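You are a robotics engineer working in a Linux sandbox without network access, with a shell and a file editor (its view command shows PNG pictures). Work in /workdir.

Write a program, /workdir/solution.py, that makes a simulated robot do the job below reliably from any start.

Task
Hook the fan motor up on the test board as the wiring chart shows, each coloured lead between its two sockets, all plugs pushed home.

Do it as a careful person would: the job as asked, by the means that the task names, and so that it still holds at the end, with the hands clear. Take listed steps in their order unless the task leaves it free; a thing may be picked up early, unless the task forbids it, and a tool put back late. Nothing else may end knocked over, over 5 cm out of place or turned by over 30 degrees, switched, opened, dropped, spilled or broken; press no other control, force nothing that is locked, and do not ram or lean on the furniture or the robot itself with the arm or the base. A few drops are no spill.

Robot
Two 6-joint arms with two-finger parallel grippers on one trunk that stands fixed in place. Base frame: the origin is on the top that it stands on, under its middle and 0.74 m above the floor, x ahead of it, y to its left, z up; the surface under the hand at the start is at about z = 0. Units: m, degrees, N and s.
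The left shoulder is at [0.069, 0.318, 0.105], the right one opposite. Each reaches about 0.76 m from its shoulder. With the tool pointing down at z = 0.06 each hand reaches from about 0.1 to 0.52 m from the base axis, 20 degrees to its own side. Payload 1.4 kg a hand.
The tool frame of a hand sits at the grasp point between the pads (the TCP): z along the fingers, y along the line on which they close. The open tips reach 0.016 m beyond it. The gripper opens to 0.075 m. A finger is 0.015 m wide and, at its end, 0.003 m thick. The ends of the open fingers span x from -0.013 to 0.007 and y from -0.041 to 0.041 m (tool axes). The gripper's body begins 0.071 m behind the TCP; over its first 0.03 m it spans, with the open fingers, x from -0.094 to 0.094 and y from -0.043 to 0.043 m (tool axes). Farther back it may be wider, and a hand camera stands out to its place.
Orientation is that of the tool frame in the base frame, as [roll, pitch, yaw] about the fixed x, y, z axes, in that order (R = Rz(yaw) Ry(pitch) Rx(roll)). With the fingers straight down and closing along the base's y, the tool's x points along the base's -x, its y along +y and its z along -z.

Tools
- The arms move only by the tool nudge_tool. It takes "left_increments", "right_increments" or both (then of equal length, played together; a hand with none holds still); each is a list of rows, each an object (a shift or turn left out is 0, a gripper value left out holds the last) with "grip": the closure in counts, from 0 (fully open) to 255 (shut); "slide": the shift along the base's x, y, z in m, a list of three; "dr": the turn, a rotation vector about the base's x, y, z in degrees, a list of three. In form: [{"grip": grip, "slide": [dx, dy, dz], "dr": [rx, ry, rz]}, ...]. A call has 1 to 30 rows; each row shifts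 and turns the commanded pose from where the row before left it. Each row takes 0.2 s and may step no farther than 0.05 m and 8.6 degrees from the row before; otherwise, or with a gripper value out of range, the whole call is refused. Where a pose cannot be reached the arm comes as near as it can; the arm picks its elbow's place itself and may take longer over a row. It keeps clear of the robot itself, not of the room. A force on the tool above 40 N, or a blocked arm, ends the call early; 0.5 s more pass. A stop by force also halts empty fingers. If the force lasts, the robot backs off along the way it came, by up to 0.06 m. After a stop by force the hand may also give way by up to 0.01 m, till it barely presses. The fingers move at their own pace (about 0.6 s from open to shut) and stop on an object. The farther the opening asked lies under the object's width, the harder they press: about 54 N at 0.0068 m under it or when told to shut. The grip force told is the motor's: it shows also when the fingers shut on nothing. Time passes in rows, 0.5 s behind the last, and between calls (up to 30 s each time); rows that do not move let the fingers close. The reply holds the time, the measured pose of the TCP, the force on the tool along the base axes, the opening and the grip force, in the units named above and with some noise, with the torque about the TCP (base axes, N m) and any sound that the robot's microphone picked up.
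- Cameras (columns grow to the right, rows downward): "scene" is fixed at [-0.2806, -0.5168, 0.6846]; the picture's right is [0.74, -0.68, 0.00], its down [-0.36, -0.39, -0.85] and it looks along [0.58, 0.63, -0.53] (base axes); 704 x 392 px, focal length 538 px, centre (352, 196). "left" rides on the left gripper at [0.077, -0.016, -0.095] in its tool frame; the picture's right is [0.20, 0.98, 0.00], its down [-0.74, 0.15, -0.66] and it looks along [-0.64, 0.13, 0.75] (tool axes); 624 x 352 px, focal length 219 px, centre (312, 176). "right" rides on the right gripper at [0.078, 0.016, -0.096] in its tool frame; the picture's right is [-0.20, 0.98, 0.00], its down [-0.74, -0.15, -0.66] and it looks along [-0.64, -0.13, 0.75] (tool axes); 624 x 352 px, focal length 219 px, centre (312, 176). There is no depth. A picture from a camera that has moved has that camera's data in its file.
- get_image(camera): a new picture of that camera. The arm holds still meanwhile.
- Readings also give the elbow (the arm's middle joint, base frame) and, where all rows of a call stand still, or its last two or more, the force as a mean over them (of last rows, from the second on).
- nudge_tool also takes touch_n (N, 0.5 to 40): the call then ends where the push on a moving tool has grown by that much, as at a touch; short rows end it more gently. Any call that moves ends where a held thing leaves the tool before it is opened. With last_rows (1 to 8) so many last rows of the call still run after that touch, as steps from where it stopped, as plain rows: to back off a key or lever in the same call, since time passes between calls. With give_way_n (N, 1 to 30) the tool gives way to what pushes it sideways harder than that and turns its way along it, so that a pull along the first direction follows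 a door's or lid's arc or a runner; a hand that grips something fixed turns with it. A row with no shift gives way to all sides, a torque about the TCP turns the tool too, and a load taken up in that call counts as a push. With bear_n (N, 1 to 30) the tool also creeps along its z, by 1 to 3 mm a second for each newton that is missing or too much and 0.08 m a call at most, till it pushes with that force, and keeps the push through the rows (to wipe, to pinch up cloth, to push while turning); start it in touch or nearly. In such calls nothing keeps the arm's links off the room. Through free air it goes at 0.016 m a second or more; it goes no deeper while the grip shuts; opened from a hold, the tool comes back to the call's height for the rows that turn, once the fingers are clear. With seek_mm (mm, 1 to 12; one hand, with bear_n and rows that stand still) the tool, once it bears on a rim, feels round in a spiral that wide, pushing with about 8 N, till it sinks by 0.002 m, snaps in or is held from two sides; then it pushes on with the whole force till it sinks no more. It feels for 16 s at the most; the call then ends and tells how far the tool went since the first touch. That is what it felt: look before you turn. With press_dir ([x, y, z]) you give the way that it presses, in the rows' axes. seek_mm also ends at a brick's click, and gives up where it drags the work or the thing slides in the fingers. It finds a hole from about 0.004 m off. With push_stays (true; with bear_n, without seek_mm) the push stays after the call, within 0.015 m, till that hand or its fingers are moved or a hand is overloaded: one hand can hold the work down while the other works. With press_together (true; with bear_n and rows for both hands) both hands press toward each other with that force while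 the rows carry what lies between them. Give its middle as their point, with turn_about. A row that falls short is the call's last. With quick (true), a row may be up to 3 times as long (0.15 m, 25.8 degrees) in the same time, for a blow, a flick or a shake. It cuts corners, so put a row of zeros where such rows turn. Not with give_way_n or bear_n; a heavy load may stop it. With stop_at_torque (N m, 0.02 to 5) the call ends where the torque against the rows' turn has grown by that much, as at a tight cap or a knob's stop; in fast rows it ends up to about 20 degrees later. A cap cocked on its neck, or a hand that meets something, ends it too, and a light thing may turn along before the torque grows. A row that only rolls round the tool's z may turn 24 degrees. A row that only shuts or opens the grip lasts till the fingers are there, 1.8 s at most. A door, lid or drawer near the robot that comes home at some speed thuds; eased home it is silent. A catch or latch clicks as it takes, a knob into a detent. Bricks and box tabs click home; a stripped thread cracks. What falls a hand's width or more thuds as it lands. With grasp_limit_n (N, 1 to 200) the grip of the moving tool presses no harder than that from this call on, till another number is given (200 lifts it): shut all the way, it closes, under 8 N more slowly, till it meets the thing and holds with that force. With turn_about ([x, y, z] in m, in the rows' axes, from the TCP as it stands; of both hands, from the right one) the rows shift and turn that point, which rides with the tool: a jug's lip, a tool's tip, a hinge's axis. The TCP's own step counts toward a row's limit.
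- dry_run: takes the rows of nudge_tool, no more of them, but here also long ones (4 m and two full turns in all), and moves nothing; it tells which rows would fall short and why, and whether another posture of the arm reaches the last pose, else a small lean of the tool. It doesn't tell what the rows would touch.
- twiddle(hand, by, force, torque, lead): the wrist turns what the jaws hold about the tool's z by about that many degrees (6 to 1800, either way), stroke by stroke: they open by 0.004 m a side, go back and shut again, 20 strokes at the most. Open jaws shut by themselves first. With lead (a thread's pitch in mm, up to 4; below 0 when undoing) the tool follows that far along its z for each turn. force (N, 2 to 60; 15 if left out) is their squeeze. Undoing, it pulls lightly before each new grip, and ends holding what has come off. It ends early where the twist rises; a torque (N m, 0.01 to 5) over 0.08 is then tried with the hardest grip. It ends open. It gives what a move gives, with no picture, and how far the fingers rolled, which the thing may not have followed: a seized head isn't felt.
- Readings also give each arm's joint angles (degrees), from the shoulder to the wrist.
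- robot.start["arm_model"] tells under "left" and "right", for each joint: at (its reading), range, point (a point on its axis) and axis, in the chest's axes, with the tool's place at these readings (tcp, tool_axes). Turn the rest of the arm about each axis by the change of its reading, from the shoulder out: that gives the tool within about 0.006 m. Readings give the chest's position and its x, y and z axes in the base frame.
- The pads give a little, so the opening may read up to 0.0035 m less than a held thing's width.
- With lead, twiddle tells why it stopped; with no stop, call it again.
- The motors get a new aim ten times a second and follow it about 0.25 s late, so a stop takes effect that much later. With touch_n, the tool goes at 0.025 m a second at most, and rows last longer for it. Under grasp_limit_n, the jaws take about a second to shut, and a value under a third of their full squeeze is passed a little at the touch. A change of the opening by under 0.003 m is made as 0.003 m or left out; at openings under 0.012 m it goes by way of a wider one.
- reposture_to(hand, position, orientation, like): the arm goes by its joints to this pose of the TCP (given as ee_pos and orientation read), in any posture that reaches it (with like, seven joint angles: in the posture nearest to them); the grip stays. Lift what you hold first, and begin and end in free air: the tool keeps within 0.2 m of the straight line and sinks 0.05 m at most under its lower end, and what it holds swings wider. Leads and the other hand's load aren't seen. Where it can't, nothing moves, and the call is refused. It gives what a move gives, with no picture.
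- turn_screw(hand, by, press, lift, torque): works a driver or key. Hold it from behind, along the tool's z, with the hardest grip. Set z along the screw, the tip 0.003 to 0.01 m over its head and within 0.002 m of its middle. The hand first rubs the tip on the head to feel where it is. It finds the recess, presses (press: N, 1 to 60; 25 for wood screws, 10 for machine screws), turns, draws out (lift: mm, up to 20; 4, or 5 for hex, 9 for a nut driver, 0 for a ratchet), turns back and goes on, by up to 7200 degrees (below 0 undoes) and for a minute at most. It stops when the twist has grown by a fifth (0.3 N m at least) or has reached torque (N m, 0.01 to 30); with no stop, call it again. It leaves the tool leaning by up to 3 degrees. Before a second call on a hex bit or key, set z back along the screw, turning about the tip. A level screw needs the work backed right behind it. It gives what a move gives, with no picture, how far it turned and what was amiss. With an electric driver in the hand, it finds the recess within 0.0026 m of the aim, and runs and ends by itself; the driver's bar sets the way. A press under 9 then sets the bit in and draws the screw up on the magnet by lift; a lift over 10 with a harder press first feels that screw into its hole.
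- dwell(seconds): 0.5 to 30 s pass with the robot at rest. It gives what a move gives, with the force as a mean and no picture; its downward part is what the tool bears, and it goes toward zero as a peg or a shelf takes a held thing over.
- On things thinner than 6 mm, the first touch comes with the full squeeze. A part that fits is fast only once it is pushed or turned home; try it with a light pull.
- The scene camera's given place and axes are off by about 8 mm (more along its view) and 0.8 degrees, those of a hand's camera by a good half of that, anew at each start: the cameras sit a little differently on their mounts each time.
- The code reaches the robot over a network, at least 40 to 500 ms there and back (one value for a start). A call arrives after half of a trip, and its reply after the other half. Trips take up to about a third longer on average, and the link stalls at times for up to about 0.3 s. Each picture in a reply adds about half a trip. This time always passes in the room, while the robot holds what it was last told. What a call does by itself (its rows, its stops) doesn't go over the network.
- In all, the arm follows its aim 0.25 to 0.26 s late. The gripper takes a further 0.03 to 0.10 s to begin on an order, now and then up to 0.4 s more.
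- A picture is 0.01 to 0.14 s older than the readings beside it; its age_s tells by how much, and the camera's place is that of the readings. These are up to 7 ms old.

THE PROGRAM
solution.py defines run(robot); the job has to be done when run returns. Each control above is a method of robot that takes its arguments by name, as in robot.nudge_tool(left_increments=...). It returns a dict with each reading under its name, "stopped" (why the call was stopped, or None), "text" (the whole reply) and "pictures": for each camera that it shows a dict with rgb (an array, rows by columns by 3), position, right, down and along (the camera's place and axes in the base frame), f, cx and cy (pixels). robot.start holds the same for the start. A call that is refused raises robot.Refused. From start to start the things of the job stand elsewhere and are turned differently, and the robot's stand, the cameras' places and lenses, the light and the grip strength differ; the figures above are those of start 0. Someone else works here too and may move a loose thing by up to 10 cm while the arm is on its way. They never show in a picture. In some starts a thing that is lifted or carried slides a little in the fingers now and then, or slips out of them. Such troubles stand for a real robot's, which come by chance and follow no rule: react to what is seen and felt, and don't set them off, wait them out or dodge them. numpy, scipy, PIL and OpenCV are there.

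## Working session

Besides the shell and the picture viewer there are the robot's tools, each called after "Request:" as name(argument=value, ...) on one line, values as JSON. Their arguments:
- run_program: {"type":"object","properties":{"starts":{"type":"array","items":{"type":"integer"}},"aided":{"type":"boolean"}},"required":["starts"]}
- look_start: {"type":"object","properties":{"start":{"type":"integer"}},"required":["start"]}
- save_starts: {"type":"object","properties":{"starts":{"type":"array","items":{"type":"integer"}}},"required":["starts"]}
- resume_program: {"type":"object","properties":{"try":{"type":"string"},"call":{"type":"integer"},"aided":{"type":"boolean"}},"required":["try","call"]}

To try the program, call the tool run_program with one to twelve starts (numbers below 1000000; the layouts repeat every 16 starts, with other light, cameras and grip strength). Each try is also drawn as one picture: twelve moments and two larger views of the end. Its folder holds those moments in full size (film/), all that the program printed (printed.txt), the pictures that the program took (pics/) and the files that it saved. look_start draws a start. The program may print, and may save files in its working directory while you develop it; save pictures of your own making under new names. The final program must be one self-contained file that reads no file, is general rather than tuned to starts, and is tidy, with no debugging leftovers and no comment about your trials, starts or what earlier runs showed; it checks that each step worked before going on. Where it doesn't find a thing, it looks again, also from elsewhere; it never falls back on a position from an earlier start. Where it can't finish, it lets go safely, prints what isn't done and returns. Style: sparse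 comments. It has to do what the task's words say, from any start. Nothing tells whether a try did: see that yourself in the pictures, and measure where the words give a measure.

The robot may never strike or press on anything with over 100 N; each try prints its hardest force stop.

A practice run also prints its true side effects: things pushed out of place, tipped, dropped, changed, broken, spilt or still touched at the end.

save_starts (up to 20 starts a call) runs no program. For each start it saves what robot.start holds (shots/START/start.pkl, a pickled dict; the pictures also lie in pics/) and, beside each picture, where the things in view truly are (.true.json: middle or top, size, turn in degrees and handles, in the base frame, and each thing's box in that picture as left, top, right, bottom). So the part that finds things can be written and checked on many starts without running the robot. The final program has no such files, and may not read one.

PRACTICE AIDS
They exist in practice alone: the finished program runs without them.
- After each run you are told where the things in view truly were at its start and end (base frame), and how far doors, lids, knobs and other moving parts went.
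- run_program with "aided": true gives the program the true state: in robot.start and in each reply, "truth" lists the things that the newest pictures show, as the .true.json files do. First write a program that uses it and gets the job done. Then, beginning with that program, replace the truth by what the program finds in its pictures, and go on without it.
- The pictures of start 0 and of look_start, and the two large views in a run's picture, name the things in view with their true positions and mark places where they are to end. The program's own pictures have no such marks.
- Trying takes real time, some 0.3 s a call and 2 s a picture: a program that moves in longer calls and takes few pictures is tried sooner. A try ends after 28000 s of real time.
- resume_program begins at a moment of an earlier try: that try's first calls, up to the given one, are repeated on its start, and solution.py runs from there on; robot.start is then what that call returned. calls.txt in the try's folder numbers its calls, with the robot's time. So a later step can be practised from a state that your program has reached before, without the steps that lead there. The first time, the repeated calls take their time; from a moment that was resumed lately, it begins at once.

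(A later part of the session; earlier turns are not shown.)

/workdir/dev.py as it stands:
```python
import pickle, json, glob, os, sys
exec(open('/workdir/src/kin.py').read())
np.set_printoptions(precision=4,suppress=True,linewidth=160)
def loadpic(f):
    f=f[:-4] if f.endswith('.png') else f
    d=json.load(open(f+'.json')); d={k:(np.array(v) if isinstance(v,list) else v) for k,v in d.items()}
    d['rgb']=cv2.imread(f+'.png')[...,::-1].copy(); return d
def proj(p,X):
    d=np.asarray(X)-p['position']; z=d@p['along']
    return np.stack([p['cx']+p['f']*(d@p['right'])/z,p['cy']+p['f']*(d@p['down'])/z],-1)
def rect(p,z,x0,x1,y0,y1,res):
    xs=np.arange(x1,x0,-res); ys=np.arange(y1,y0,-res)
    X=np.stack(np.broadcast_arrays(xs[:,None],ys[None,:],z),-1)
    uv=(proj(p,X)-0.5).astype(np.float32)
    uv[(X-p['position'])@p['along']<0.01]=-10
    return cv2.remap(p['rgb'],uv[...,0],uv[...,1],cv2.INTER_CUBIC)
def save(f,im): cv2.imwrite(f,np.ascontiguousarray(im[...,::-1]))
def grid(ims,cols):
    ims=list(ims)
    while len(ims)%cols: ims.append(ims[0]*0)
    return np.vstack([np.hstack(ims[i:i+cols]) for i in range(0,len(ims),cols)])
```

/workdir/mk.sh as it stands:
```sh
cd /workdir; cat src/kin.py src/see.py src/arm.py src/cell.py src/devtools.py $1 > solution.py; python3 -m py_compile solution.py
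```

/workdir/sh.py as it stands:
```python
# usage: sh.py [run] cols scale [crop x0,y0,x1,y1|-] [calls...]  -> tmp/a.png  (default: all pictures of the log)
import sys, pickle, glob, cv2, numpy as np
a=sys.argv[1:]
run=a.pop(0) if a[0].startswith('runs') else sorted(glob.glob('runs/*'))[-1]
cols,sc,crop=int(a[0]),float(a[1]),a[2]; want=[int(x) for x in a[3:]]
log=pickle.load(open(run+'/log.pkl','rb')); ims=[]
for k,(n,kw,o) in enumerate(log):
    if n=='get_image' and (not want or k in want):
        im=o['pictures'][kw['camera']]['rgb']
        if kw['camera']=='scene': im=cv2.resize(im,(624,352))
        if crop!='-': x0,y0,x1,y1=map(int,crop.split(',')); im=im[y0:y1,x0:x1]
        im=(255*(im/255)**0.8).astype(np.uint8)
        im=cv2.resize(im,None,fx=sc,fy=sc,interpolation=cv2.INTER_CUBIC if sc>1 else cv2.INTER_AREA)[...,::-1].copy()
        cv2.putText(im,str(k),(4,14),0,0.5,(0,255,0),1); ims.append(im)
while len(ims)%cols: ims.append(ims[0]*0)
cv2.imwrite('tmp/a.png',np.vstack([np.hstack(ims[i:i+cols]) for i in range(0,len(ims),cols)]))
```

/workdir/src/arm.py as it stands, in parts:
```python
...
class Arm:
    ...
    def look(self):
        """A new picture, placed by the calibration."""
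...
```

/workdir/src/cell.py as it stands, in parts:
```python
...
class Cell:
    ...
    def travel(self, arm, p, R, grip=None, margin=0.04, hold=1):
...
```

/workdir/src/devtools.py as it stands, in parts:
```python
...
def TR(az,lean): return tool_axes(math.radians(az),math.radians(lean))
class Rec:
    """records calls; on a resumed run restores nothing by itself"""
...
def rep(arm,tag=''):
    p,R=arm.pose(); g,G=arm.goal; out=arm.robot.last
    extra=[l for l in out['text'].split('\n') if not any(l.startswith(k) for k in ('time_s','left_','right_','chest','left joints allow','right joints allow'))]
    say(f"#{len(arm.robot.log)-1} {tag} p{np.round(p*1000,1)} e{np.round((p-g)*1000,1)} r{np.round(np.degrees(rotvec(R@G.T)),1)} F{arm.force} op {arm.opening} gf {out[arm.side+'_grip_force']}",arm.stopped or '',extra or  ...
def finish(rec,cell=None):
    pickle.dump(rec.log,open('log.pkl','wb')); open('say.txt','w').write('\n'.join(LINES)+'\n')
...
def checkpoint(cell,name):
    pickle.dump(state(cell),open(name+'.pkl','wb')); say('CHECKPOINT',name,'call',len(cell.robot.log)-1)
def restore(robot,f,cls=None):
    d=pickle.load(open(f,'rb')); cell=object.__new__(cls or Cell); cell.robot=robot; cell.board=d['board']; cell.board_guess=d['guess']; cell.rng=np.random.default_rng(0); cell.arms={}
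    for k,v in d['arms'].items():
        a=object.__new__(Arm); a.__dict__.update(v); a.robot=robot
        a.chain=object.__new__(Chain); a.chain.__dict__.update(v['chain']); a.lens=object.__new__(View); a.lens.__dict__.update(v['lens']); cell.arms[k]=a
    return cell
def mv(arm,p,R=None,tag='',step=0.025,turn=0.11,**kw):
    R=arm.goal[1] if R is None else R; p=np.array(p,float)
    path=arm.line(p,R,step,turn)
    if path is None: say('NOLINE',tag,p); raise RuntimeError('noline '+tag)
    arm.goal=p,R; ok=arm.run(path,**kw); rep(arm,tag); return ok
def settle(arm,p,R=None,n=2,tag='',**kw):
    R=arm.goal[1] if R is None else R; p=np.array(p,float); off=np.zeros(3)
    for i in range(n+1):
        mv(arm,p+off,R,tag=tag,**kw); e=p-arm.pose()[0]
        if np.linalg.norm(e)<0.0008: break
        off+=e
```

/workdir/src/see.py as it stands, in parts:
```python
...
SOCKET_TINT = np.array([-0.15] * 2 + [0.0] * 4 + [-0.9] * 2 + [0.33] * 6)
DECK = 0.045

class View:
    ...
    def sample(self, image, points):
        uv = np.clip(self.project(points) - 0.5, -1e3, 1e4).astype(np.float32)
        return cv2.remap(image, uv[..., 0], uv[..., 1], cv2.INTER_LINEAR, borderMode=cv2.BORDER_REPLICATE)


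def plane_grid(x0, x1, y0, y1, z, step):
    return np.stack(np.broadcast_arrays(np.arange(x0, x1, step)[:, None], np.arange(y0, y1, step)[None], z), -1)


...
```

```bash
cd /workdir; sed -i 's/^DECK = 0.045/DECK = 0.046/' src/see.py; cat >> dev.py <<'E'
def loadsrc(*names):
    for n in names: exec(open(f'/workdir/src/{n}.py').read(),globals())
class Fake:
    Refused=Exception
    def __init__(s,log): s.start=log[0][2]; s.log=log
def viewof(arm,pic):
    arm.robot=type('R',(),{'get_image':lambda s,camera:{'pictures':{camera:pic}}})()
    return arm.look()
E
cat > tmp/t9.py <<'E'
exec(open('dev.py').read()); loadsrc('see','arm','cell','devtools')
log0=pickle.load(open('runs/006_start8/log.pkl','rb')); log=pickle.load(open('runs/007_start8/log.pkl','rb'))
cell=restore(Fake(log0),'runs/006_start8/c1.pkl'); a=cell.arms['left']
V=[viewof(a,o[2]['pictures']['left']) for o in (log0[35],log[5],log[8],log[14])]
ims=[]
for v in V:
    g=plane_grid(.28,.45,.24,.35,.0065,.00033)[::-1,::-1]; im=v.sample(v.rgb,g).copy(); print(v.position)
    for x in np.arange(.28,.45,.01):
        for y in np.arange(.24,.35,.01): cv2.circle(im,(int((g[0,0,1]-y)/.00033),int((g[0,0,0]-x)/.00033)),1,(0,255,0),-1)
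    ims.append(im)
save('tmp/a.png',grid(ims,4))
E
python3 tmp/t9.py
```

```text
[0.3367 0.265  0.1995]
[0.3372 0.2768 0.1564]
[0.3382 0.2772 0.1507]
[0.3399 0.2773 0.2191]
```

View /workdir/tmp/a.png

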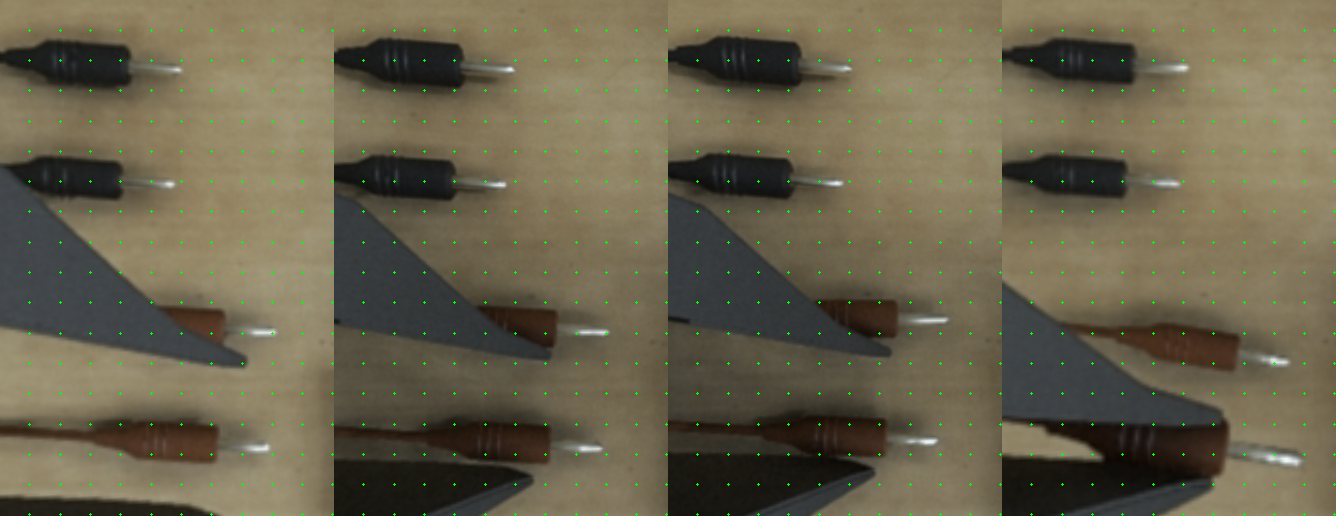

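```bash
cd /workdir
cat > exp/e6.py <<'E'
def run(robot):
    rec=Rec(robot)
    try:
        cell=restore(rec,'/workdir/runs/006_start8/c1.pkl'); a=cell.arms['left']; r=cell.arms['right']; B=cell.board
        cell.travel(r,np.array([0.19,0.14,0.07]),TR(42,42),margin=0.02); rep(r,'observer')
        tip=np.array([0.3025,0.2605,0.0065]); az=87; R=TR(az,-33); pin=-np.array([math.cos(math.radians(az)),math.sin(math.radians(az)),0])
        G=np.array([-0.002,0,0.0107]); g=tip-0.033*pin
        tcp=g-R@G
        settle(a,tcp+[0,0,0.015],R,tag='low',n=1)
        mv(a,a.goal[0]-[0,0,0.017],tag='down'); a.look()
        a.run([],grip=0,hold=5); rep(a,'shut'); a.look()
        mv(a,tcp+[0,0,0.06],tag='lift'); a.look()
        R=TR(90,20); yw=B[1]+0.176; x=B[0]-0.006
        at=lambda y,z: np.array([x,yw+y,z])-R@G
        mv(a,at(0.05,0.08),R,tag='lean'); a.look()
        settle(a,at(0.028,0.052),n=1,tag='pre'); a.look(); r.look()
        checkpoint(cell,'c2')
        for y in (0.02,0.013,0.006,0.0,-0.005):
            mv(a,at(y,0.052),tag=f'push{y}',step=0.003); a.look(); r.look()
        mv(a,at(0.02,0.08),tag='away'); a.look(); r.look(); rec.get_image(camera='scene')
        checkpoint(cell,'c3')
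    finally:
        finish(rec)
E
sh mk.sh exp/e6.py
```

```text
(no output)
```

Request:
resume_program(try="runs/006_start8", call=35, aided=true)

```text
start 8: the program crashed; ended at 89 s after 15 calls; force stops 0; side effects: hook brown a is still touched; picture: runs/008_start8/film.png
truly, at the start (base frame, m): brown patch lead middle [0.34, 0.397, 0.003]; brown banana plug middle [0.315, 0.284, 0.007], turned -8.0 degrees; brown banana plug middle [0.352, 0.282, 0.007], turned -176.0 degrees; blue patch lead middle [0.184, -0.321, 0.003]; blue banana plug middle [0.174, -0.206, 0.007], turned -178.0 degrees; blue banana plug middle [0.212, -0.209, 0.007], turned -6.0 degrees; white patch lead middle [0.502, 0.38, 0.003]; white banana plug middle [0.495, 0.265, 0.007], turned 1.0 degrees; white banana plug middle [0.533, 0.268, 0.007], turned -166.0 degrees; yellow patch lead middle [0.467, -0.339, 0.003]; yellow banana plug middle [0.509, -0.231, 0.007], turned 153.0 degrees; yellow banana plug middle [0.542, -0.25, 0.007], turned -32.0 degrees; red patch lead middle [0.192, 0.284, 0.003]; red banana plug middle [0.151, 0.176, 0.007], turned -12.0 degrees; red banana plug middle [0.188, 0.168, 0.007], turned 170.0 degrees; black patch lead middle [0.428, 0.429, 0.003]
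truly, at the end (base frame, m): brown patch lead middle [0.267, 0.333, 0.046]; brown banana plug middle [0.289, 0.225, 0.048], turned 81.0 degrees; brown banana plug middle [0.359, 0.276, 0.007], turned -143.0 degrees; blue patch lead middle [0.184, -0.321, 0.003]; blue banana plug middle [0.212, -0.209, 0.007], turned -6.0 degrees; white patch lead middle [0.502, 0.38, 0.003]; white banana plug middle [0.495, 0.265, 0.007], turned 1.0 degrees; white banana plug middle [0.533, 0.268, 0.007], turned -166.0 degrees; yellow patch lead middle [0.467, -0.339, 0.003]; yellow banana plug middle [0.509, -0.231, 0.007], turned 153.0 degrees; yellow banana plug middle [0.542, -0.25, 0.007], turned -32.0 degrees; red patch lead middle [0.192, 0.284, 0.003]; red banana plug middle [0.151, 0.176, 0.007], turned -12.0 degrees; red banana plug middle [0.188, 0.168, 0.007], turned 170.0 degrees; black patch lead middle [0.428, 0.429, 0.003]; black banana plug middle [0.401, 0.316, 0.007], turned -9.0 degrees
Traceback (most recent call last):
  File "solution.py", line 584, in run
    mv(a,at(y,0.052),tag=f'push{y}',step=0.003); a.look(); r.look()
    ~~^^^^^^^^^^^^^^^^^^^^^^^^^^^^^^^^^^^^^^^^^
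  File "solution.py", line 558, in mv
    if path is None: say('NOLINE',tag,p); raise RuntimeError('noline '+tag)
                                          ^^^^^^^^^^^^^^^^^^^^^^^^^^^^^^^^^
RuntimeError: noline push0.02
```

```bash
cd /workdir; R=$(ls -d runs/* | tail -1); echo $R; cat $R/say.txt; tail -1 $R/calls.txt; python3 sh.py 5 1.3 200,50,430,250
```

```text
runs/008_start8
#1 observer p[194.4 139.9  67.1] e[ 4.4 -0.1 -2.9] r[-0.7  0.3 -0.1] F[0.1 3.  0.8] op 0.075 gf 0.1  
#2 low p[305.1 297.9  33.2] e[0.6 0.3 1.6] r[ 0.7 -0.3 -0.7] F[ 0.7 -0.1  2.3] op 0.035 gf 0.1  
#3 low p[304.8 297.6  31.9] e[1.  0.2 2. ] r[ 0.8 -0.4 -0.7] F[-0.2 -0.5  2.2] op 0.035 gf 0.0  
#4 down p[304.  298.3  16.4] e[0.2 1.  3.4] r[ 0.6 -0.2 -0.4] F[0.1 0.  4.7] op 0.035 gf 0.1  
#6 shut p[301.4 298.   16.5] e[-2.5  0.7  3.5] r[ 0.2  0.2 -0.2] F[-0.1 -0.1  2. ] op 0.0121 gf 60.3  
#8 lift p[301.3 297.3  71.1] e[-3.2 -0.3 -5.5] r[-0.1  0.8 -0.1] F[-1.1  0.1 -3.2] op 0.0121 gf 60.3  
#10 lean p[278.3 249.2  87.4] e[-1.2  1.5 -2. ] r[-0.5 -0.   0.1] F[-4.2  3.6 -2.6] op 0.0121 gf 60.4  
#12 pre p[278.5 226.1  65.6] e[-1.   0.4  4.3] r[-0.1 -0.2  0. ] F[-1.2  3.2  0.8] op 0.0121 gf 59.6  
#13 pre p[279.7 225.3  61.4] e[-0.8  0.   4.3] r[-0.  -0.2 -0.1] F[0.8 1.5 1.9] op 0.0121 gf 60.6  
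CHECKPOINT c2 call 15
NOLINE push0.02 [0.2795 0.2177 0.0614]
50 88.9 s get_image
```

View /workdir/tmp/a.png

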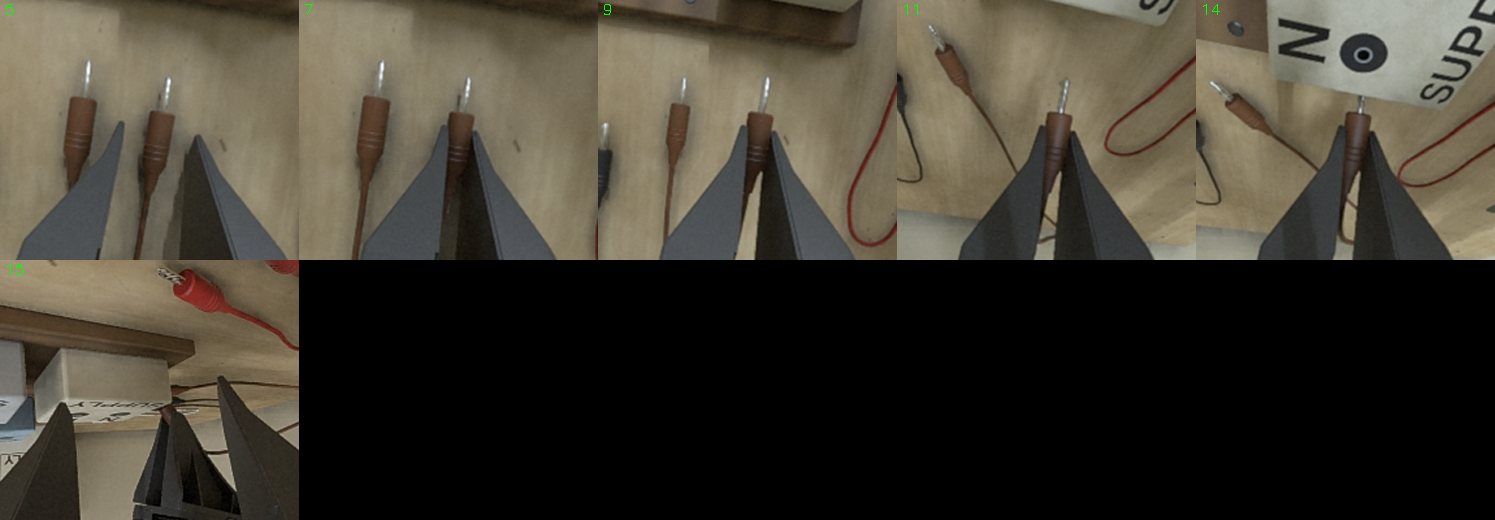

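```bash
cd /workdir && wc -l src/*.py exp/*.py && cat mk.sh && cat src/kin.py src/arm.py
```

```text
  100 src/arm.py
   45 src/base0.py
  187 src/cell.py
   43 src/devtools.py
   53 src/expbase.py
   96 src/kin.py
  139 src/see.py
   24 exp/e1.py
   21 exp/e2.py
   30 exp/e3.py
   17 exp/e4.py
   17 exp/e5.py
   23 exp/e6.py
  795 total
cd /workdir; cat src/kin.py src/see.py src/arm.py src/cell.py src/devtools.py $1 > solution.py; python3 -m py_compile solution.py
import math
import numpy as np
import cv2
from scipy.spatial.transform import Rotation

UP = np.array([0.0, 0.0, 1.0])


def unit(v):
    v = np.asarray(v, float)
    return v / (np.linalg.norm(v) + 1e-12)


def rot(vec):
    return cv2.Rodrigues(np.asarray(vec, float))[0]


def rotvec(R):
    return Rotation.from_matrix(R).as_rotvec()


def wrap(a):
    return (a + math.pi) % (2 * math.pi) - math.pi


def tool_axes(heading, lean):
    """Tool frame whose camera looks toward `heading`; a positive lean lowers the camera."""
    return rot([0, 0, heading]) @ rot([0, -lean, 0]) @ np.diag([-1.0, 1.0, -1.0])


class Chain:
    """Kinematics of one arm, from the robot's own arm model."""

    def __init__(self, model, chest):
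        used = [i for i, a in enumerate(model["axis"]) if np.linalg.norm(a) > 0.5]
        self.used = used
        self.axis = np.array([unit(model["axis"][i]) for i in used])
        self.point = np.array([model["point"][i] for i in used]) + chest
        self.at = np.radians([model["at"][i] for i in used])
        self.lo, self.hi = np.radians([model["range"][i] for i in used]).T
        self.tcp = np.array(model["tcp"]) + chest
        self.axes = Rotation.from_matrix(np.array(model["tool_axes"]).T).as_matrix()
        self.base = self.point[0] * [1, 1, 0]
        z = self.axes[:, 2]
        along = np.linalg.lstsq(np.c_[z, -self.axis[4]], self.point[4] - self.point[5], rcond=None)[0][0]
        wrist = self.point[5] + along * z
        self.wrist = self.axes.T @ (wrist - self.tcp)
        self.shoulder = np.array([np.linalg.norm((self.point[1] - self.base)[:2]), self.point[1][2]])
        self.links = [np.linalg.norm(b - a) for a, b in zip(self.point[1:4], [*self.point[2:4], wrist])]
        self.zero = self._angles(self.tcp, self.axes)
        self.sign = np.array([np.sign(wrap(self._angles(*self.forward(self.at + d))[i] - self.zero[i]))
                              for i, d in enumerate(0.01 * np.eye(6))])

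    def frames(self, q):
        R, t = np.eye(3), np.zeros(3)
        points, axes = [], []
        for a, p, d in zip(self.axis, self.point, q - self.at):
            points.append(R @ p + t)
            axes.append(R @ a)
            step = rot(a * d)
            R, t = R @ step, R @ (p - step @ p) + t
        return R @ self.tcp + t, R @ self.axes, np.array(points), np.array(axes)

    def forward(self, q):
        return self.frames(q)[:2]

    def jacobian(self, q):
        p, _, points, axes = self.frames(q)
        return np.vstack([np.cross(axes, p - points).T, axes.T])

    def _angles(self, p, R):
        w = p + R @ self.wrist - self.base
        turn = math.atan2(w[1], w[0])
        out, side = np.array([math.cos(turn), math.sin(turn), 0]), np.array([-math.sin(turn), math.cos(turn), 0])
        z = R[:, 2]
        pitch = math.atan2(z @ out, -z[2])
        swing = math.asin(max(-1.0, min(1.0, z @ side)))
        a, b, c = self.links
        r = math.hypot(w[0], w[1]) - c * math.sin(pitch) - self.shoulder[0]
        h = w[2] + c * math.cos(pitch) - self.shoulder[1]
        d = math.hypot(r, h)
        if not abs(a - b) + 1e-3 < d < a + b - 1e-4:
            return None
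        upper = math.atan2(h, r) + math.acos((a * a + d * d - b * b) / (2 * a * d))
        elbow = math.acos((a * a + b * b - d * d) / (2 * a * b))
        hinge = math.cos(pitch) * out + math.sin(pitch) * UP
        roll = math.atan2(R[:, 1] @ hinge, -R[:, 0] @ hinge)
        return np.array([turn, upper, elbow, pitch - upper - elbow, swing, roll])

    def inverse(self, p, R):
        a = self._angles(p, R)
        return None if a is None else self.at + self.sign * wrap(a - self.zero)

    def slack(self, q):
        """Distance to the nearest joint limit, in radians; negative where out of reach."""
        return -1.0 if q is None else float(min((q - self.lo).min(), (self.hi - q).min()))


# Calibration terms of an arm: joint offsets, camera shift and turn on its mount, wrist sag and play, base play.
ERROR_SIGMA = np.array([0.015] * 3 + [0.045] * 3 + [0.006] * 3 + [0.008] * 3 + [0.006] * 2 + [0.003] * 3)
JOINT_LAG = np.radians([0.23, 0.7, 0.55, 0.55, 0.5, 0.45])


class Arm:
    """One arm: turns readings into true poses, and true targets into rows for the robot."""

    def __init__(self, robot, side):
        self.robot, self.side = robot, side
        self.chain = Chain(robot.start["arm_model"][side], np.array(robot.start["chest position"]))
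        self.error = np.zeros(len(ERROR_SIGMA))
        self.play, self.sightings, self.tip_pixels = 0.0, [], None
        self.note(robot.start)
        self.aim, self.goal = self.read, self.pose()
        view = View(robot.start["pictures"][side])
        p, R = self.read
        self.mount = R.T @ (view.position - p), R.T @ view.axes
        self.lens = view

    def note(self, reply):
        self.read = (np.array(reply[self.side + "_ee_pos"]),
                     Rotation.from_euler("xyz", reply[self.side + "_orientation"], degrees=True).as_matrix())
        self.q = self.chain.inverse(*self.read)
        if self.q is None:
            self.q = np.radians(reply[self.side + "_joint angles"])[self.chain.used]
        self.opening = reply[self.side + "_opening"]
        self.force = np.array(reply[self.side + "_ft_force"])
        self.stopped = reply["stopped"]

    def loads(self, q, play):
        p, R, points, axes = self.chain.frames(q)
        torque = np.array([np.cross(p + R @ [-0.04, 0, -0.1] - points[j], -10 * UP) @ axes[j] for j in (3, 4)])
        return np.r_[torque, np.tanh(torque / 0.1), play]

    @staticmethod
    def offsets(error, loads):
        extra = error[12:] * loads
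        return error[:6] + [extra[4], 0, 0, extra[0] + extra[2], extra[1] + extra[3], 0]

    def true_pose(self, q):
        return self.chain.forward(q + self.offsets(self.error, self.loads(q, self.play)))

    def pose(self):
        return self.true_pose(self.q)

    def joints(self, p, R):
        q = self.chain.inverse(p, R)
        return None if q is None else q - self.offsets(self.error, self.loads(q, self.play))

    def camera(self, p, R, error=None):
        error = self.error if error is None else error
        return p + R @ (self.mount[0] + error[6:9]), R @ rot(error[9:12]) @ self.mount[1]

    def look(self):
        """A new picture, placed by the calibration."""
        picture = self.robot.get_image(camera=self.side)["pictures"][self.side]
        given = View(picture)
        R = given.axes @ self.mount[1].T
        q = self.chain.inverse(given.position - R @ self.mount[0], R)
        self.q = self.q if q is None else q
        view = View(picture, *self.camera(*self.pose()))
        view.q, view.loads, view.tool = self.q, self.loads(self.q, self.play), self.pose()
        return view

    def run(self, path, grip=None, hold=0, **options):
        """Plays a list of joint vectors, one per row. False if the robot stopped short."""
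        rows, (p0, R0), q0 = [], self.aim, self.q
        for q in path:
            p, R = self.chain.forward(q)
            turn = rotvec(R @ R0.T)
            n = math.ceil(max(np.linalg.norm(p - p0) / 0.049, np.linalg.norm(turn) / 0.148, 1e-3))
            rows += [{"slide": ((p - p0) / n).tolist(), "dr": np.degrees(turn / n).tolist()} for _ in range(n)]
            self.play = float(np.clip(self.play + (q[0] - q0[0]) / 0.006, -1, 1))
            p0, R0, q0 = p, R, q
        rows += [{"slide": [0.0, 0.0, 0.0]} for _ in range(hold)]
        if grip is not None:
            rows = [dict(row, grip=int(np.clip(round(255 * (1 - grip / 0.075)), 0, 255))) for row in rows]
        self.aim = p0, R0
        for i in range(0, len(rows), 30):
            reply = self.robot.nudge_tool(**{self.side + "_increments": rows[i:i + 30]}, **options)
            self.note(reply)
            if self.stopped or "out of reach" in reply["text"]:
                self.aim, self.goal = self.read, self.pose()
                return False
        return True

    def line(self, p, R, step=0.025, turn=0.11):
        """Joint vectors along the straight way from the last goal; None if it leaves the reach."""
        p0, R0 = self.goal
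        w = rotvec(R @ R0.T)
        n = math.ceil(max(np.linalg.norm(p - p0) / step, np.linalg.norm(w) / turn, 1e-3))
        path = [self.joints(p0 + (p - p0) * k / n, rot(w * k / n) @ R0) for k in range(1, n + 1)]
        return path if all(self.chain.slack(q) > 0.005 for q in path) else None

    def sweep(self, q0, q1):
        n = math.ceil(max((abs(q1 - q0) / np.radians([4, 4, 4, 6, 6, 7])).max(), 1e-3))
        return [q0 + (q1 - q0) * k / n for k in range(1, n + 1)]
```

```bash
cd /workdir && cat src/see.py src/cell.py
```

```text
SOCKETS = {name: np.array([0.0, y, 0.0]) for name, y in
           zip("N L IN 1 2 3 A B".split(), (0.154, 0.118, 0.054, 0.018, -0.018, -0.054, -0.118, -0.154))}
SOCKETS.update({name: np.array([0.118, 0.084 - 0.036 * i, 0.0])
                for i, name in enumerate("COM LOW MID HI RUN AUX".split())})
SOCKET_XYZ = np.array(list(SOCKETS.values()))
SOCKET_TINT = np.array([-0.15] * 2 + [0.0] * 4 + [-0.9] * 2 + [0.33] * 6)
DECK = 0.046


class View:
    """A picture with the best known pose of its camera."""

    def __init__(self, picture, position=None, axes=None):
        self.rgb = picture["rgb"]
        self.f, self.centre = picture["f"], np.array([picture["cx"], picture["cy"]])
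        given = Rotation.from_matrix(np.c_[picture["right"], picture["down"], picture["along"]]).as_matrix()
        self.position = np.array(picture["position"], float) if position is None else position
        self.axes = given if axes is None else axes
        self.log = np.log(self.rgb.astype(np.float32) + 8)

    def project(self, points, position=None, axes=None):
        d = (points - (self.position if position is None else position)) @ (self.axes if axes is None else axes)
        return self.centre + self.f * d[..., :2] / np.maximum(d[..., 2:], 1e-3)

    def ray(self, uv):
        uv = np.asarray(uv, float)
        return np.concatenate([(uv - self.centre) / self.f, np.ones_like(uv[..., :1])], -1) @ self.axes.T

    def on_plane(self, uv, z):
        d = self.ray(uv)
        return self.position + d * (z - self.position[2]) / d[..., 2:]

    def shows(self, points, margin=2):
        uv = self.project(points)
        return ((uv > margin) & (uv < np.array(self.rgb.shape[1::-1]) - margin)).all(-1)

    def sample(self, image, points):
        uv = np.clip(self.project(points) - 0.5, -1e3, 1e4).astype(np.float32)
        return cv2.remap(image, uv[..., 0], uv[..., 1], cv2.INTER_LINEAR, borderMode=cv2.BORDER_REPLICATE)


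def plane_grid(x0, x1, y0, y1, z, step):
    return np.stack(np.broadcast_arrays(np.arange(x0, x1, step)[:, None], np.arange(y0, y1, step)[None], z), -1)


def ring(inner, outer, angle=0.0, spread=4.0):
    y, x = np.mgrid[-13:14, -13:14]
    r = np.hypot(x, y)
    k = np.clip(r - inner + 0.5, 0, 1) * np.clip(outer - r + 0.5, 0, 1) * (abs(wrap(np.arctan2(y, x) - angle)) < spread)
    return (k / k.sum()).astype(np.float32)


DISC_SECTORS = [ring(9.8, 11.8, a, 0.5) - ring(4.5, 6.8, a, 0.6) for a in np.arange(8) * math.pi / 4]


def disc_maps(view, grid):
    """On a millimetre grid: how much each spot looks like a socket's dark disc, and the tint round it."""
    flat = view.sample(view.log, grid)
    grey = flat.mean(2)
    sectors = np.sort([cv2.filter2D(grey, -1, k) for k in DISC_SECTORS], 0)
    seen = cv2.erode(view.shows(grid).astype(np.uint8), np.ones((21, 21), np.uint8))
    tint = cv2.filter2D(flat[..., 2] - flat[..., 0], -1, ring(9.8, 11.8))
    return np.minimum(1.5 * sectors[0], sectors[2]) * seen, tint


def find_board(view):
    """Middle of the near socket row and the number of sockets that agree."""
    grid = plane_grid(0.1, 0.65, -0.6, 0.6, DECK, 0.001)
    score, tint = disc_maps(view, grid)
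    layers = {t: cv2.dilate(np.clip(score / 0.3, 0, 1) * (abs(tint - t) < 0.35), np.ones((7, 7), np.uint8))
              for t in set(SOCKET_TINT)}
    best = (0.0, None, 0.0)
    for yaw in np.radians([0, -2, 2, -4, 4, -7, 7, -10, 10]):
        cells = np.round(SOCKET_XYZ @ rot([0, 0, yaw]).T * 1000).astype(int)
        votes = sum(np.roll(layers[t], (-i, -j), (0, 1)) for (i, j, _), t in zip(cells, SOCKET_TINT))
        votes = cv2.GaussianBlur(votes, (0, 0), 1.5)
        top = np.unravel_index(votes.argmax(), votes.shape)
        if votes[top] > best[0] + 0.5:
            best = (float(votes[top]), grid[top], yaw)
    return best


def find_discs(view, sockets, reach):
    """Rows of pixel position and tint, for the dark discs within reach of these sockets."""
    (x0, y0, _), (x1, y1, _) = sockets.min(0) - reach - 0.015, sockets.max(0) + reach + 0.015
    grid = plane_grid(x0, x1, y0, y1, sockets[0, 2], 0.001)
    score, tint = disc_maps(view, grid)
    turn = np.arange(24) * math.pi / 12
    spokes, radii = np.c_[np.cos(turn), np.sin(turn), 0 * turn], np.arange(0.0052, 0.0115, 0.0003)
    basis = np.c_[np.ones(24), spokes[:, :2], np.cos(2 * turn), np.sin(2 * turn)]
    grey, found = np.exp(view.log.mean(2)), []
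    for i, j in np.argwhere((score == cv2.dilate(score, np.ones((15, 15), np.uint8))) & (score > 0.2)):
        spot = grid[i, j].copy()
        for _ in range(2):
            edge = np.maximum(np.diff(view.sample(grey, spot + spokes[:, None] * radii[:, None])), 0) ** 3 + 1e-9
            rim = edge @ (radii[1:] - 0.00015) / edge.sum(1)
            fit = np.linalg.lstsq(basis, rim, rcond=None)[0]
            spot[:2] += fit[1:3]
        if np.std(rim - basis @ fit) < 0.0004:
            found.append([*view.project(spot), tint[i, j]])
    return np.array(found).reshape(-1, 3)


def match_sockets(view, sockets, shift, turn):
    """Which sockets the picture shows, and where; the camera may be off by this shift and turn."""
    reach = min(0.06, 3 * shift + 0.6 * turn)
    discs = find_discs(view, sockets, reach)
    if not len(discs):
        return np.zeros(0, int), np.zeros((0, 2))
    sigma = np.array([shift] * 3 + [turn] * 3)
    barred = 1e3 * ((abs(discs[:, 2:] - SOCKET_TINT) > 0.35) | ((sockets - view.position) @ view.axes[:, 2] < 0.02))
    apart = np.linalg.norm(view.on_plane(discs[:, :2], sockets[0, 2])[:, None] - sockets, axis=2)

    def predict(x):
        return view.project(sockets, view.position + x[:3], rot(x[3:]) @ view.axes)

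    best = (0.0, [])
    for seed in np.argwhere((apart < reach) & (barred == 0)):
        pairs, x = [tuple(seed)], np.zeros(6)
        if pairs[0] in best[1]:
            continue
        for _ in range(5):
            uv = predict(x)
            J = np.stack([(predict(x + 1e-5 * e) - uv) / 1e-5 for e in np.eye(6)], -1)
            d, s = np.array(pairs).T
            A, r = J[s].reshape(-1, 6) / 0.6, (discs[d, :2] - uv[s]).ravel() / 0.6
            cov = np.linalg.inv(A.T @ A + np.diag(sigma ** -2.0))
            x = x + cov @ (A.T @ r - x / sigma ** 2)
            miss = discs[:, None, :2] - predict(x)
            weight = np.linalg.inv(J @ cov @ J.transpose(0, 2, 1) + np.eye(2))
            m = np.einsum("dsi,sij,dsj->ds", miss, weight, miss) + barred
            pairs = [(i, j) for i, j in enumerate(m.argmin(1)) if m[i, j] < 10 and m[:, j].argmin() == i] or pairs
        score = sum(8 - m[i, j] / 2 for i, j in pairs) - ((x / sigma) ** 2).sum() / 2
        if score > best[0]:
            best = (score, pairs)
    d, s = np.array(best[1], int).reshape(-1, 2).T
    return s, discs[d, :2]


# Boxes in the board's frame, heights from the table: plate, the four blocks, motor, and the chart in steps.
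BOXES = np.array([[-0.052, -0.197, 0, 0.259, 0.197, 0.012], [-0.042, 0.096, 0, 0.03, 0.176, DECK],
                  [-0.042, -0.076, 0, 0.03, 0.076, DECK], [-0.042, -0.176, 0, 0.03, -0.096, DECK],
                  [0.076, -0.118, 0, 0.148, 0.106, DECK], [0.18, -0.085, 0, 0.26, 0.075, 0.112]]
                 + [[0.268 + 0.025 * k, -0.217, 0, 0.43, 0.217, 0.045 * (k + 1)] for k in range(6)])


def hand_spheres(opening):
    """Centres and radii of the hand in the tool frame; the first two are the fingertips."""
    w = opening / 2
    return np.array([[x, s * y, z, r] for x, y, z, r in (
        (-0.001, w + 0.002, 0.012, 0.004), (-0.008, w + 0.003, -0.008, 0.011), (-0.03, w + 0.01, -0.04, 0.016),
        (-0.084, w + 0.028, -0.066, 0.008), (-0.084, w, -0.066, 0.008), (-0.003, w + 0.028, -0.064, 0.009),
        (-0.075, 0.04, -0.08, 0.015), (-0.044, 0.0, -0.12, 0.04), (0.082, 0.012, -0.1, 0.022),
        (0.03, 0.0, -0.115, 0.012)) for s in (-1, 1)])


def fingertips(opening):
    return np.array([[0.005, s * (opening / 2 + 0.0012), 0.0145] for s in (-1, 1)])


class Cell:
    """Both arms and the board: calibration, clearances and free travel."""

    def __init__(self, robot):
        self.robot = robot
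        self.arms = {side: Arm(robot, side) for side in ("left", "right")}
        self.board = self.board_guess = None
        self.rng = np.random.default_rng(0)

    def place(self, points, board=None):
        board = self.board if board is None else board
        return np.asarray(points) @ rot([0, 0, board[3]]).T + board[:3]

    def sockets(self):
        return self.place(SOCKET_XYZ)

    def other(self, arm):
        return self.arms["right" if arm.side == "left" else "left"]

    def spheres(self, arm, q, opening):
        p, R, points, _ = arm.chain.frames(q + arm.error[:6])
        hand = hand_spheres(opening)
        links = [p + R @ arm.chain.wrist, points[3], points[4]] + [
            a + (b - a) * t for a, b in (points[2:4], points[1:3]) for t in (0, 0.25, 0.5, 0.75)]
        return np.r_[p + hand[:, :3] @ R.T, links], np.r_[hand[:, 3], 0.04, 0.05, 0.04, [0.045] * 8]

    def room(self, points):
        """Distance of points from the table, the board with all that stands on it, and the walls."""
        local = (points - [*self.board[:2], 0]) @ rot([0, 0, self.board[3]])
        gap = np.maximum(BOXES[:, :3] - local[:, None], local[:, None] - BOXES[:, 3:])
        boxes = np.linalg.norm(np.maximum(gap, 0), axis=2) + np.minimum(gap.max(2), 0)
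        return np.min([boxes.min(1), points[:, 2], 0.62 - abs(local[:, 1]), 0.45 - local[:, 0]], axis=0)

    def clearance(self, arm, q, opening=0.075, skip=0):
        """Least gap between the arm and everything else; `skip` leaves out the first spheres of the hand."""
        centres, radii = self.spheres(arm, q, opening)
        n = len(radii) - 8
        gaps = [(self.room(centres[:-4]) - radii[:-4])[skip:]]
        other = self.other(arm)
        theirs, sizes = self.spheres(other, other.q, other.opening)
        gaps.append((np.linalg.norm(centres[:, None] - theirs, axis=2) - radii[:, None] - sizes).min(1) - 0.02)
        gaps.append(np.linalg.norm(centres[:, :2], axis=1) - radii - 0.075)
        own = np.r_[centres[-4:-1], [arm.chain.base + 0.04 * UP]]
        gaps.append((np.linalg.norm(centres[:n, None] - own, axis=2) - radii[:n, None] - 0.055).min(1))
        return min(g.min() for g in gaps)

    def route(self, arm, q0, q1, opening, margin):
        """Joint vectors from q0 to q1 that keep the margin wherever the two ends allow it."""
        ends = [min(margin, self.clearance(arm, q, opening) - 0.002) for q in (q0, q1)]

        def free(path):
            for q in path:
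                need = min(e + 0.15 * abs(q - end).max() for e, end in zip(ends, (q0, q1)))
                if self.clearance(arm, q, opening) < min(margin, need):
                    return False
            return True

        def lifted(q, size):
            via = q + size * (self.rng.normal(size=6) * [0.2, 0.25, 0.25, 0.3, 0.3, 0.1] - [0, 0.15, 0.15, 0.2, 0, 0])
            return np.clip(via, arm.chain.lo + 0.05, arm.chain.hi - 0.05)

        plans = [[]] + [[lifted((q0 + q1) / 2, s)] if k % 2 else [lifted(q0, s), lifted(q1, s)]
                        for k, s in enumerate(np.linspace(0.3, 2.0, 300))]
        for vias in plans:
            stops = [q0, *vias, q1]
            path = [q for a, b in zip(stops, stops[1:]) for q in arm.sweep(a, b)]
            if free(path[len(path) // 2::-3]) and free(path):
                return path
        return None

    def travel(self, arm, p, R, grip=None, margin=0.04, hold=1):
        q1 = arm.joints(p, R)
        if arm.chain.slack(q1) < 0.005:
            return False
        path = self.route(arm, arm.q, q1, max(arm.opening, grip or 0), margin)
        if path is None:
            return False
        arm.goal = p, R
        return arm.run(path, grip, hold)

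    def sight(self, arm, view, rough=False):
        """Adds the sockets that a picture shows to the calibration; gives their number."""
        index, uv = match_sockets(view, self.sockets(), *((0.012, 0.07) if rough else (0.003, 0.012)))
        if len(index) >= (6 if rough else 2):
            arm.sightings.append((view.q, view.loads, index, uv))
            self.fit()
            view.tool = arm.chain.forward(view.q + arm.offsets(arm.error, view.loads))
            view.position, view.axes = arm.camera(*view.tool)
        return len(index)

    def fit(self):
        arms, n = list(self.arms.values()), len(ERROR_SIGMA)

        def misses(arm, error, board):
            sockets, out = self.place(SOCKET_XYZ, board), [np.zeros(0)]
            for q, loads, index, uv in arm.sightings:
                tool = arm.chain.forward(q + arm.offsets(error, loads))
                out.append((arm.lens.project(sockets[index], *arm.camera(*tool, error)) - uv).ravel() / 0.7)
            if arm.tip_pixels is not None:
                camera = arm.camera(np.zeros(3), np.eye(3), error)
                out.append((arm.lens.project(fingertips(0.075), *camera) - arm.tip_pixels).ravel() / 0.4)
            return np.concatenate(out)

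        sigma = np.r_[ERROR_SIGMA, ERROR_SIGMA, 0.02, 0.02, 0.001, 0.02]
        for _ in range(3):
            x = np.r_[arms[0].error, arms[1].error, self.board - self.board_guess]
            H, g = np.diag(sigma ** -2.0), x / sigma ** 2
            for k, arm in enumerate(arms):
                r, own = misses(arm, arm.error, self.board), np.r_[k * n:k * n + n, 2 * n:2 * n + 4]
                J = np.array([misses(arm, arm.error + e[:n], self.board + e[n:]) - r
                              for e in 1e-6 * np.eye(n + 4)]).T / 1e-6
                weight = 1 / np.maximum(1, abs(r) / 1.5) ** 1.5
                H[np.ix_(own, own)] += J.T * weight @ J
                g[own] += J.T @ (weight * r)
                arm.misfit = 0.7 * float(np.median(abs(r))) if len(r) else None
            x -= np.linalg.solve(H, g)
            arms[0].error, arms[1].error, self.board = x[:n], x[n:2 * n], self.board_guess + x[2 * n:]

    def calibration_poses(self, arm, count):
        """Poses that see many sockets, picked to differ as much as they can."""
        sockets, options = self.sockets(), []
        for _ in range(4000):
            p = self.place(self.rng.uniform([-0.1, -0.27, 0.08], [0.1, 0.27, 0.18]))
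            heading = math.atan2(*(p - arm.chain.base)[1::-1]) + self.rng.uniform(-1.7, 1.7)
            R = tool_axes(heading, self.rng.uniform(-0.7, 0.6))
            position, axes = arm.camera(p, R)
            uv = arm.lens.project(sockets, position, axes) - arm.lens.centre
            seen = (abs(uv[:, 0]) < 280) & (uv[:, 1] > -155) & ((uv[:, 1] < -35) | (abs(uv[:, 0]) > 2 * uv[:, 1] + 140))
            seen &= np.linalg.norm(sockets - position, axis=1) < 2.3 * (position[2] - DECK)
            q = arm.chain.inverse(p, R)
            if seen.sum() >= 7 and seen[8:].any() and arm.chain.slack(q) > 0.08 and self.clearance(arm, q) > 0.055:
                options.append((int(seen.sum()), q, (p, R)))
        options.sort(key=lambda option: -option[0])
        chosen = options[:1]
        while len(chosen) < min(count, len(options)):
            chosen.append(max(options, key=lambda o: 0.02 * o[0] + min(
                np.linalg.norm((o[1] - c[1]) * [1.5, 1, 1, 1, 1, 0.7]) for c in chosen)))
        tour = chosen[:1]
        while len(tour) < len(chosen):
            tour.append(min((c for c in chosen if not any(c is t for t in tour)),
                            key=lambda c: abs(c[1] - tour[-1][1]).max()))
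        return [pose for _, _, pose in tour]

    def calibrate(self, arm):
        views = []
        for p, R in self.calibration_poses(arm, 8):
            if self.travel(arm, p, R, grip=0.075, margin=0.05, hold=2):
                views.append(arm.look())
                self.sight(arm, views[-1], rough=len(arm.sightings) < 4)
        self.find_fingertips(arm, views)
        self.fit()

    def find_fingertips(self, arm, views):
        """The fingers are what stays dark in every picture."""
        grey = cv2.resize(np.max([v.log.mean(2) for v in views], 0), None, fx=4, fy=4, interpolation=cv2.INTER_LINEAR)
        grey, tips = np.exp(grey), []
        for u, v in 4 * arm.lens.project(fingertips(0.075), *arm.camera(np.zeros(3), np.eye(3))):
            u0, v0 = int(u) - 120, int(v) - 120
            patch = grey[v0:v0 + 260, u0:u0 + 240]
            labels = cv2.connectedComponents((patch < np.mean(np.percentile(patch, [5, 70]))).astype(np.uint8))[1]
            rows, cols = np.nonzero(labels == np.bincount(labels[-1], weights=labels[-1] > 0).argmax())
            tips.append([(u0 + cols[rows < rows.min() + 6].mean() + 0.5) / 4, (v0 + rows.min()) / 4])
        if 110 < np.linalg.norm(np.subtract(*tips)) < 150:
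            arm.tip_pixels = np.array(tips)
```

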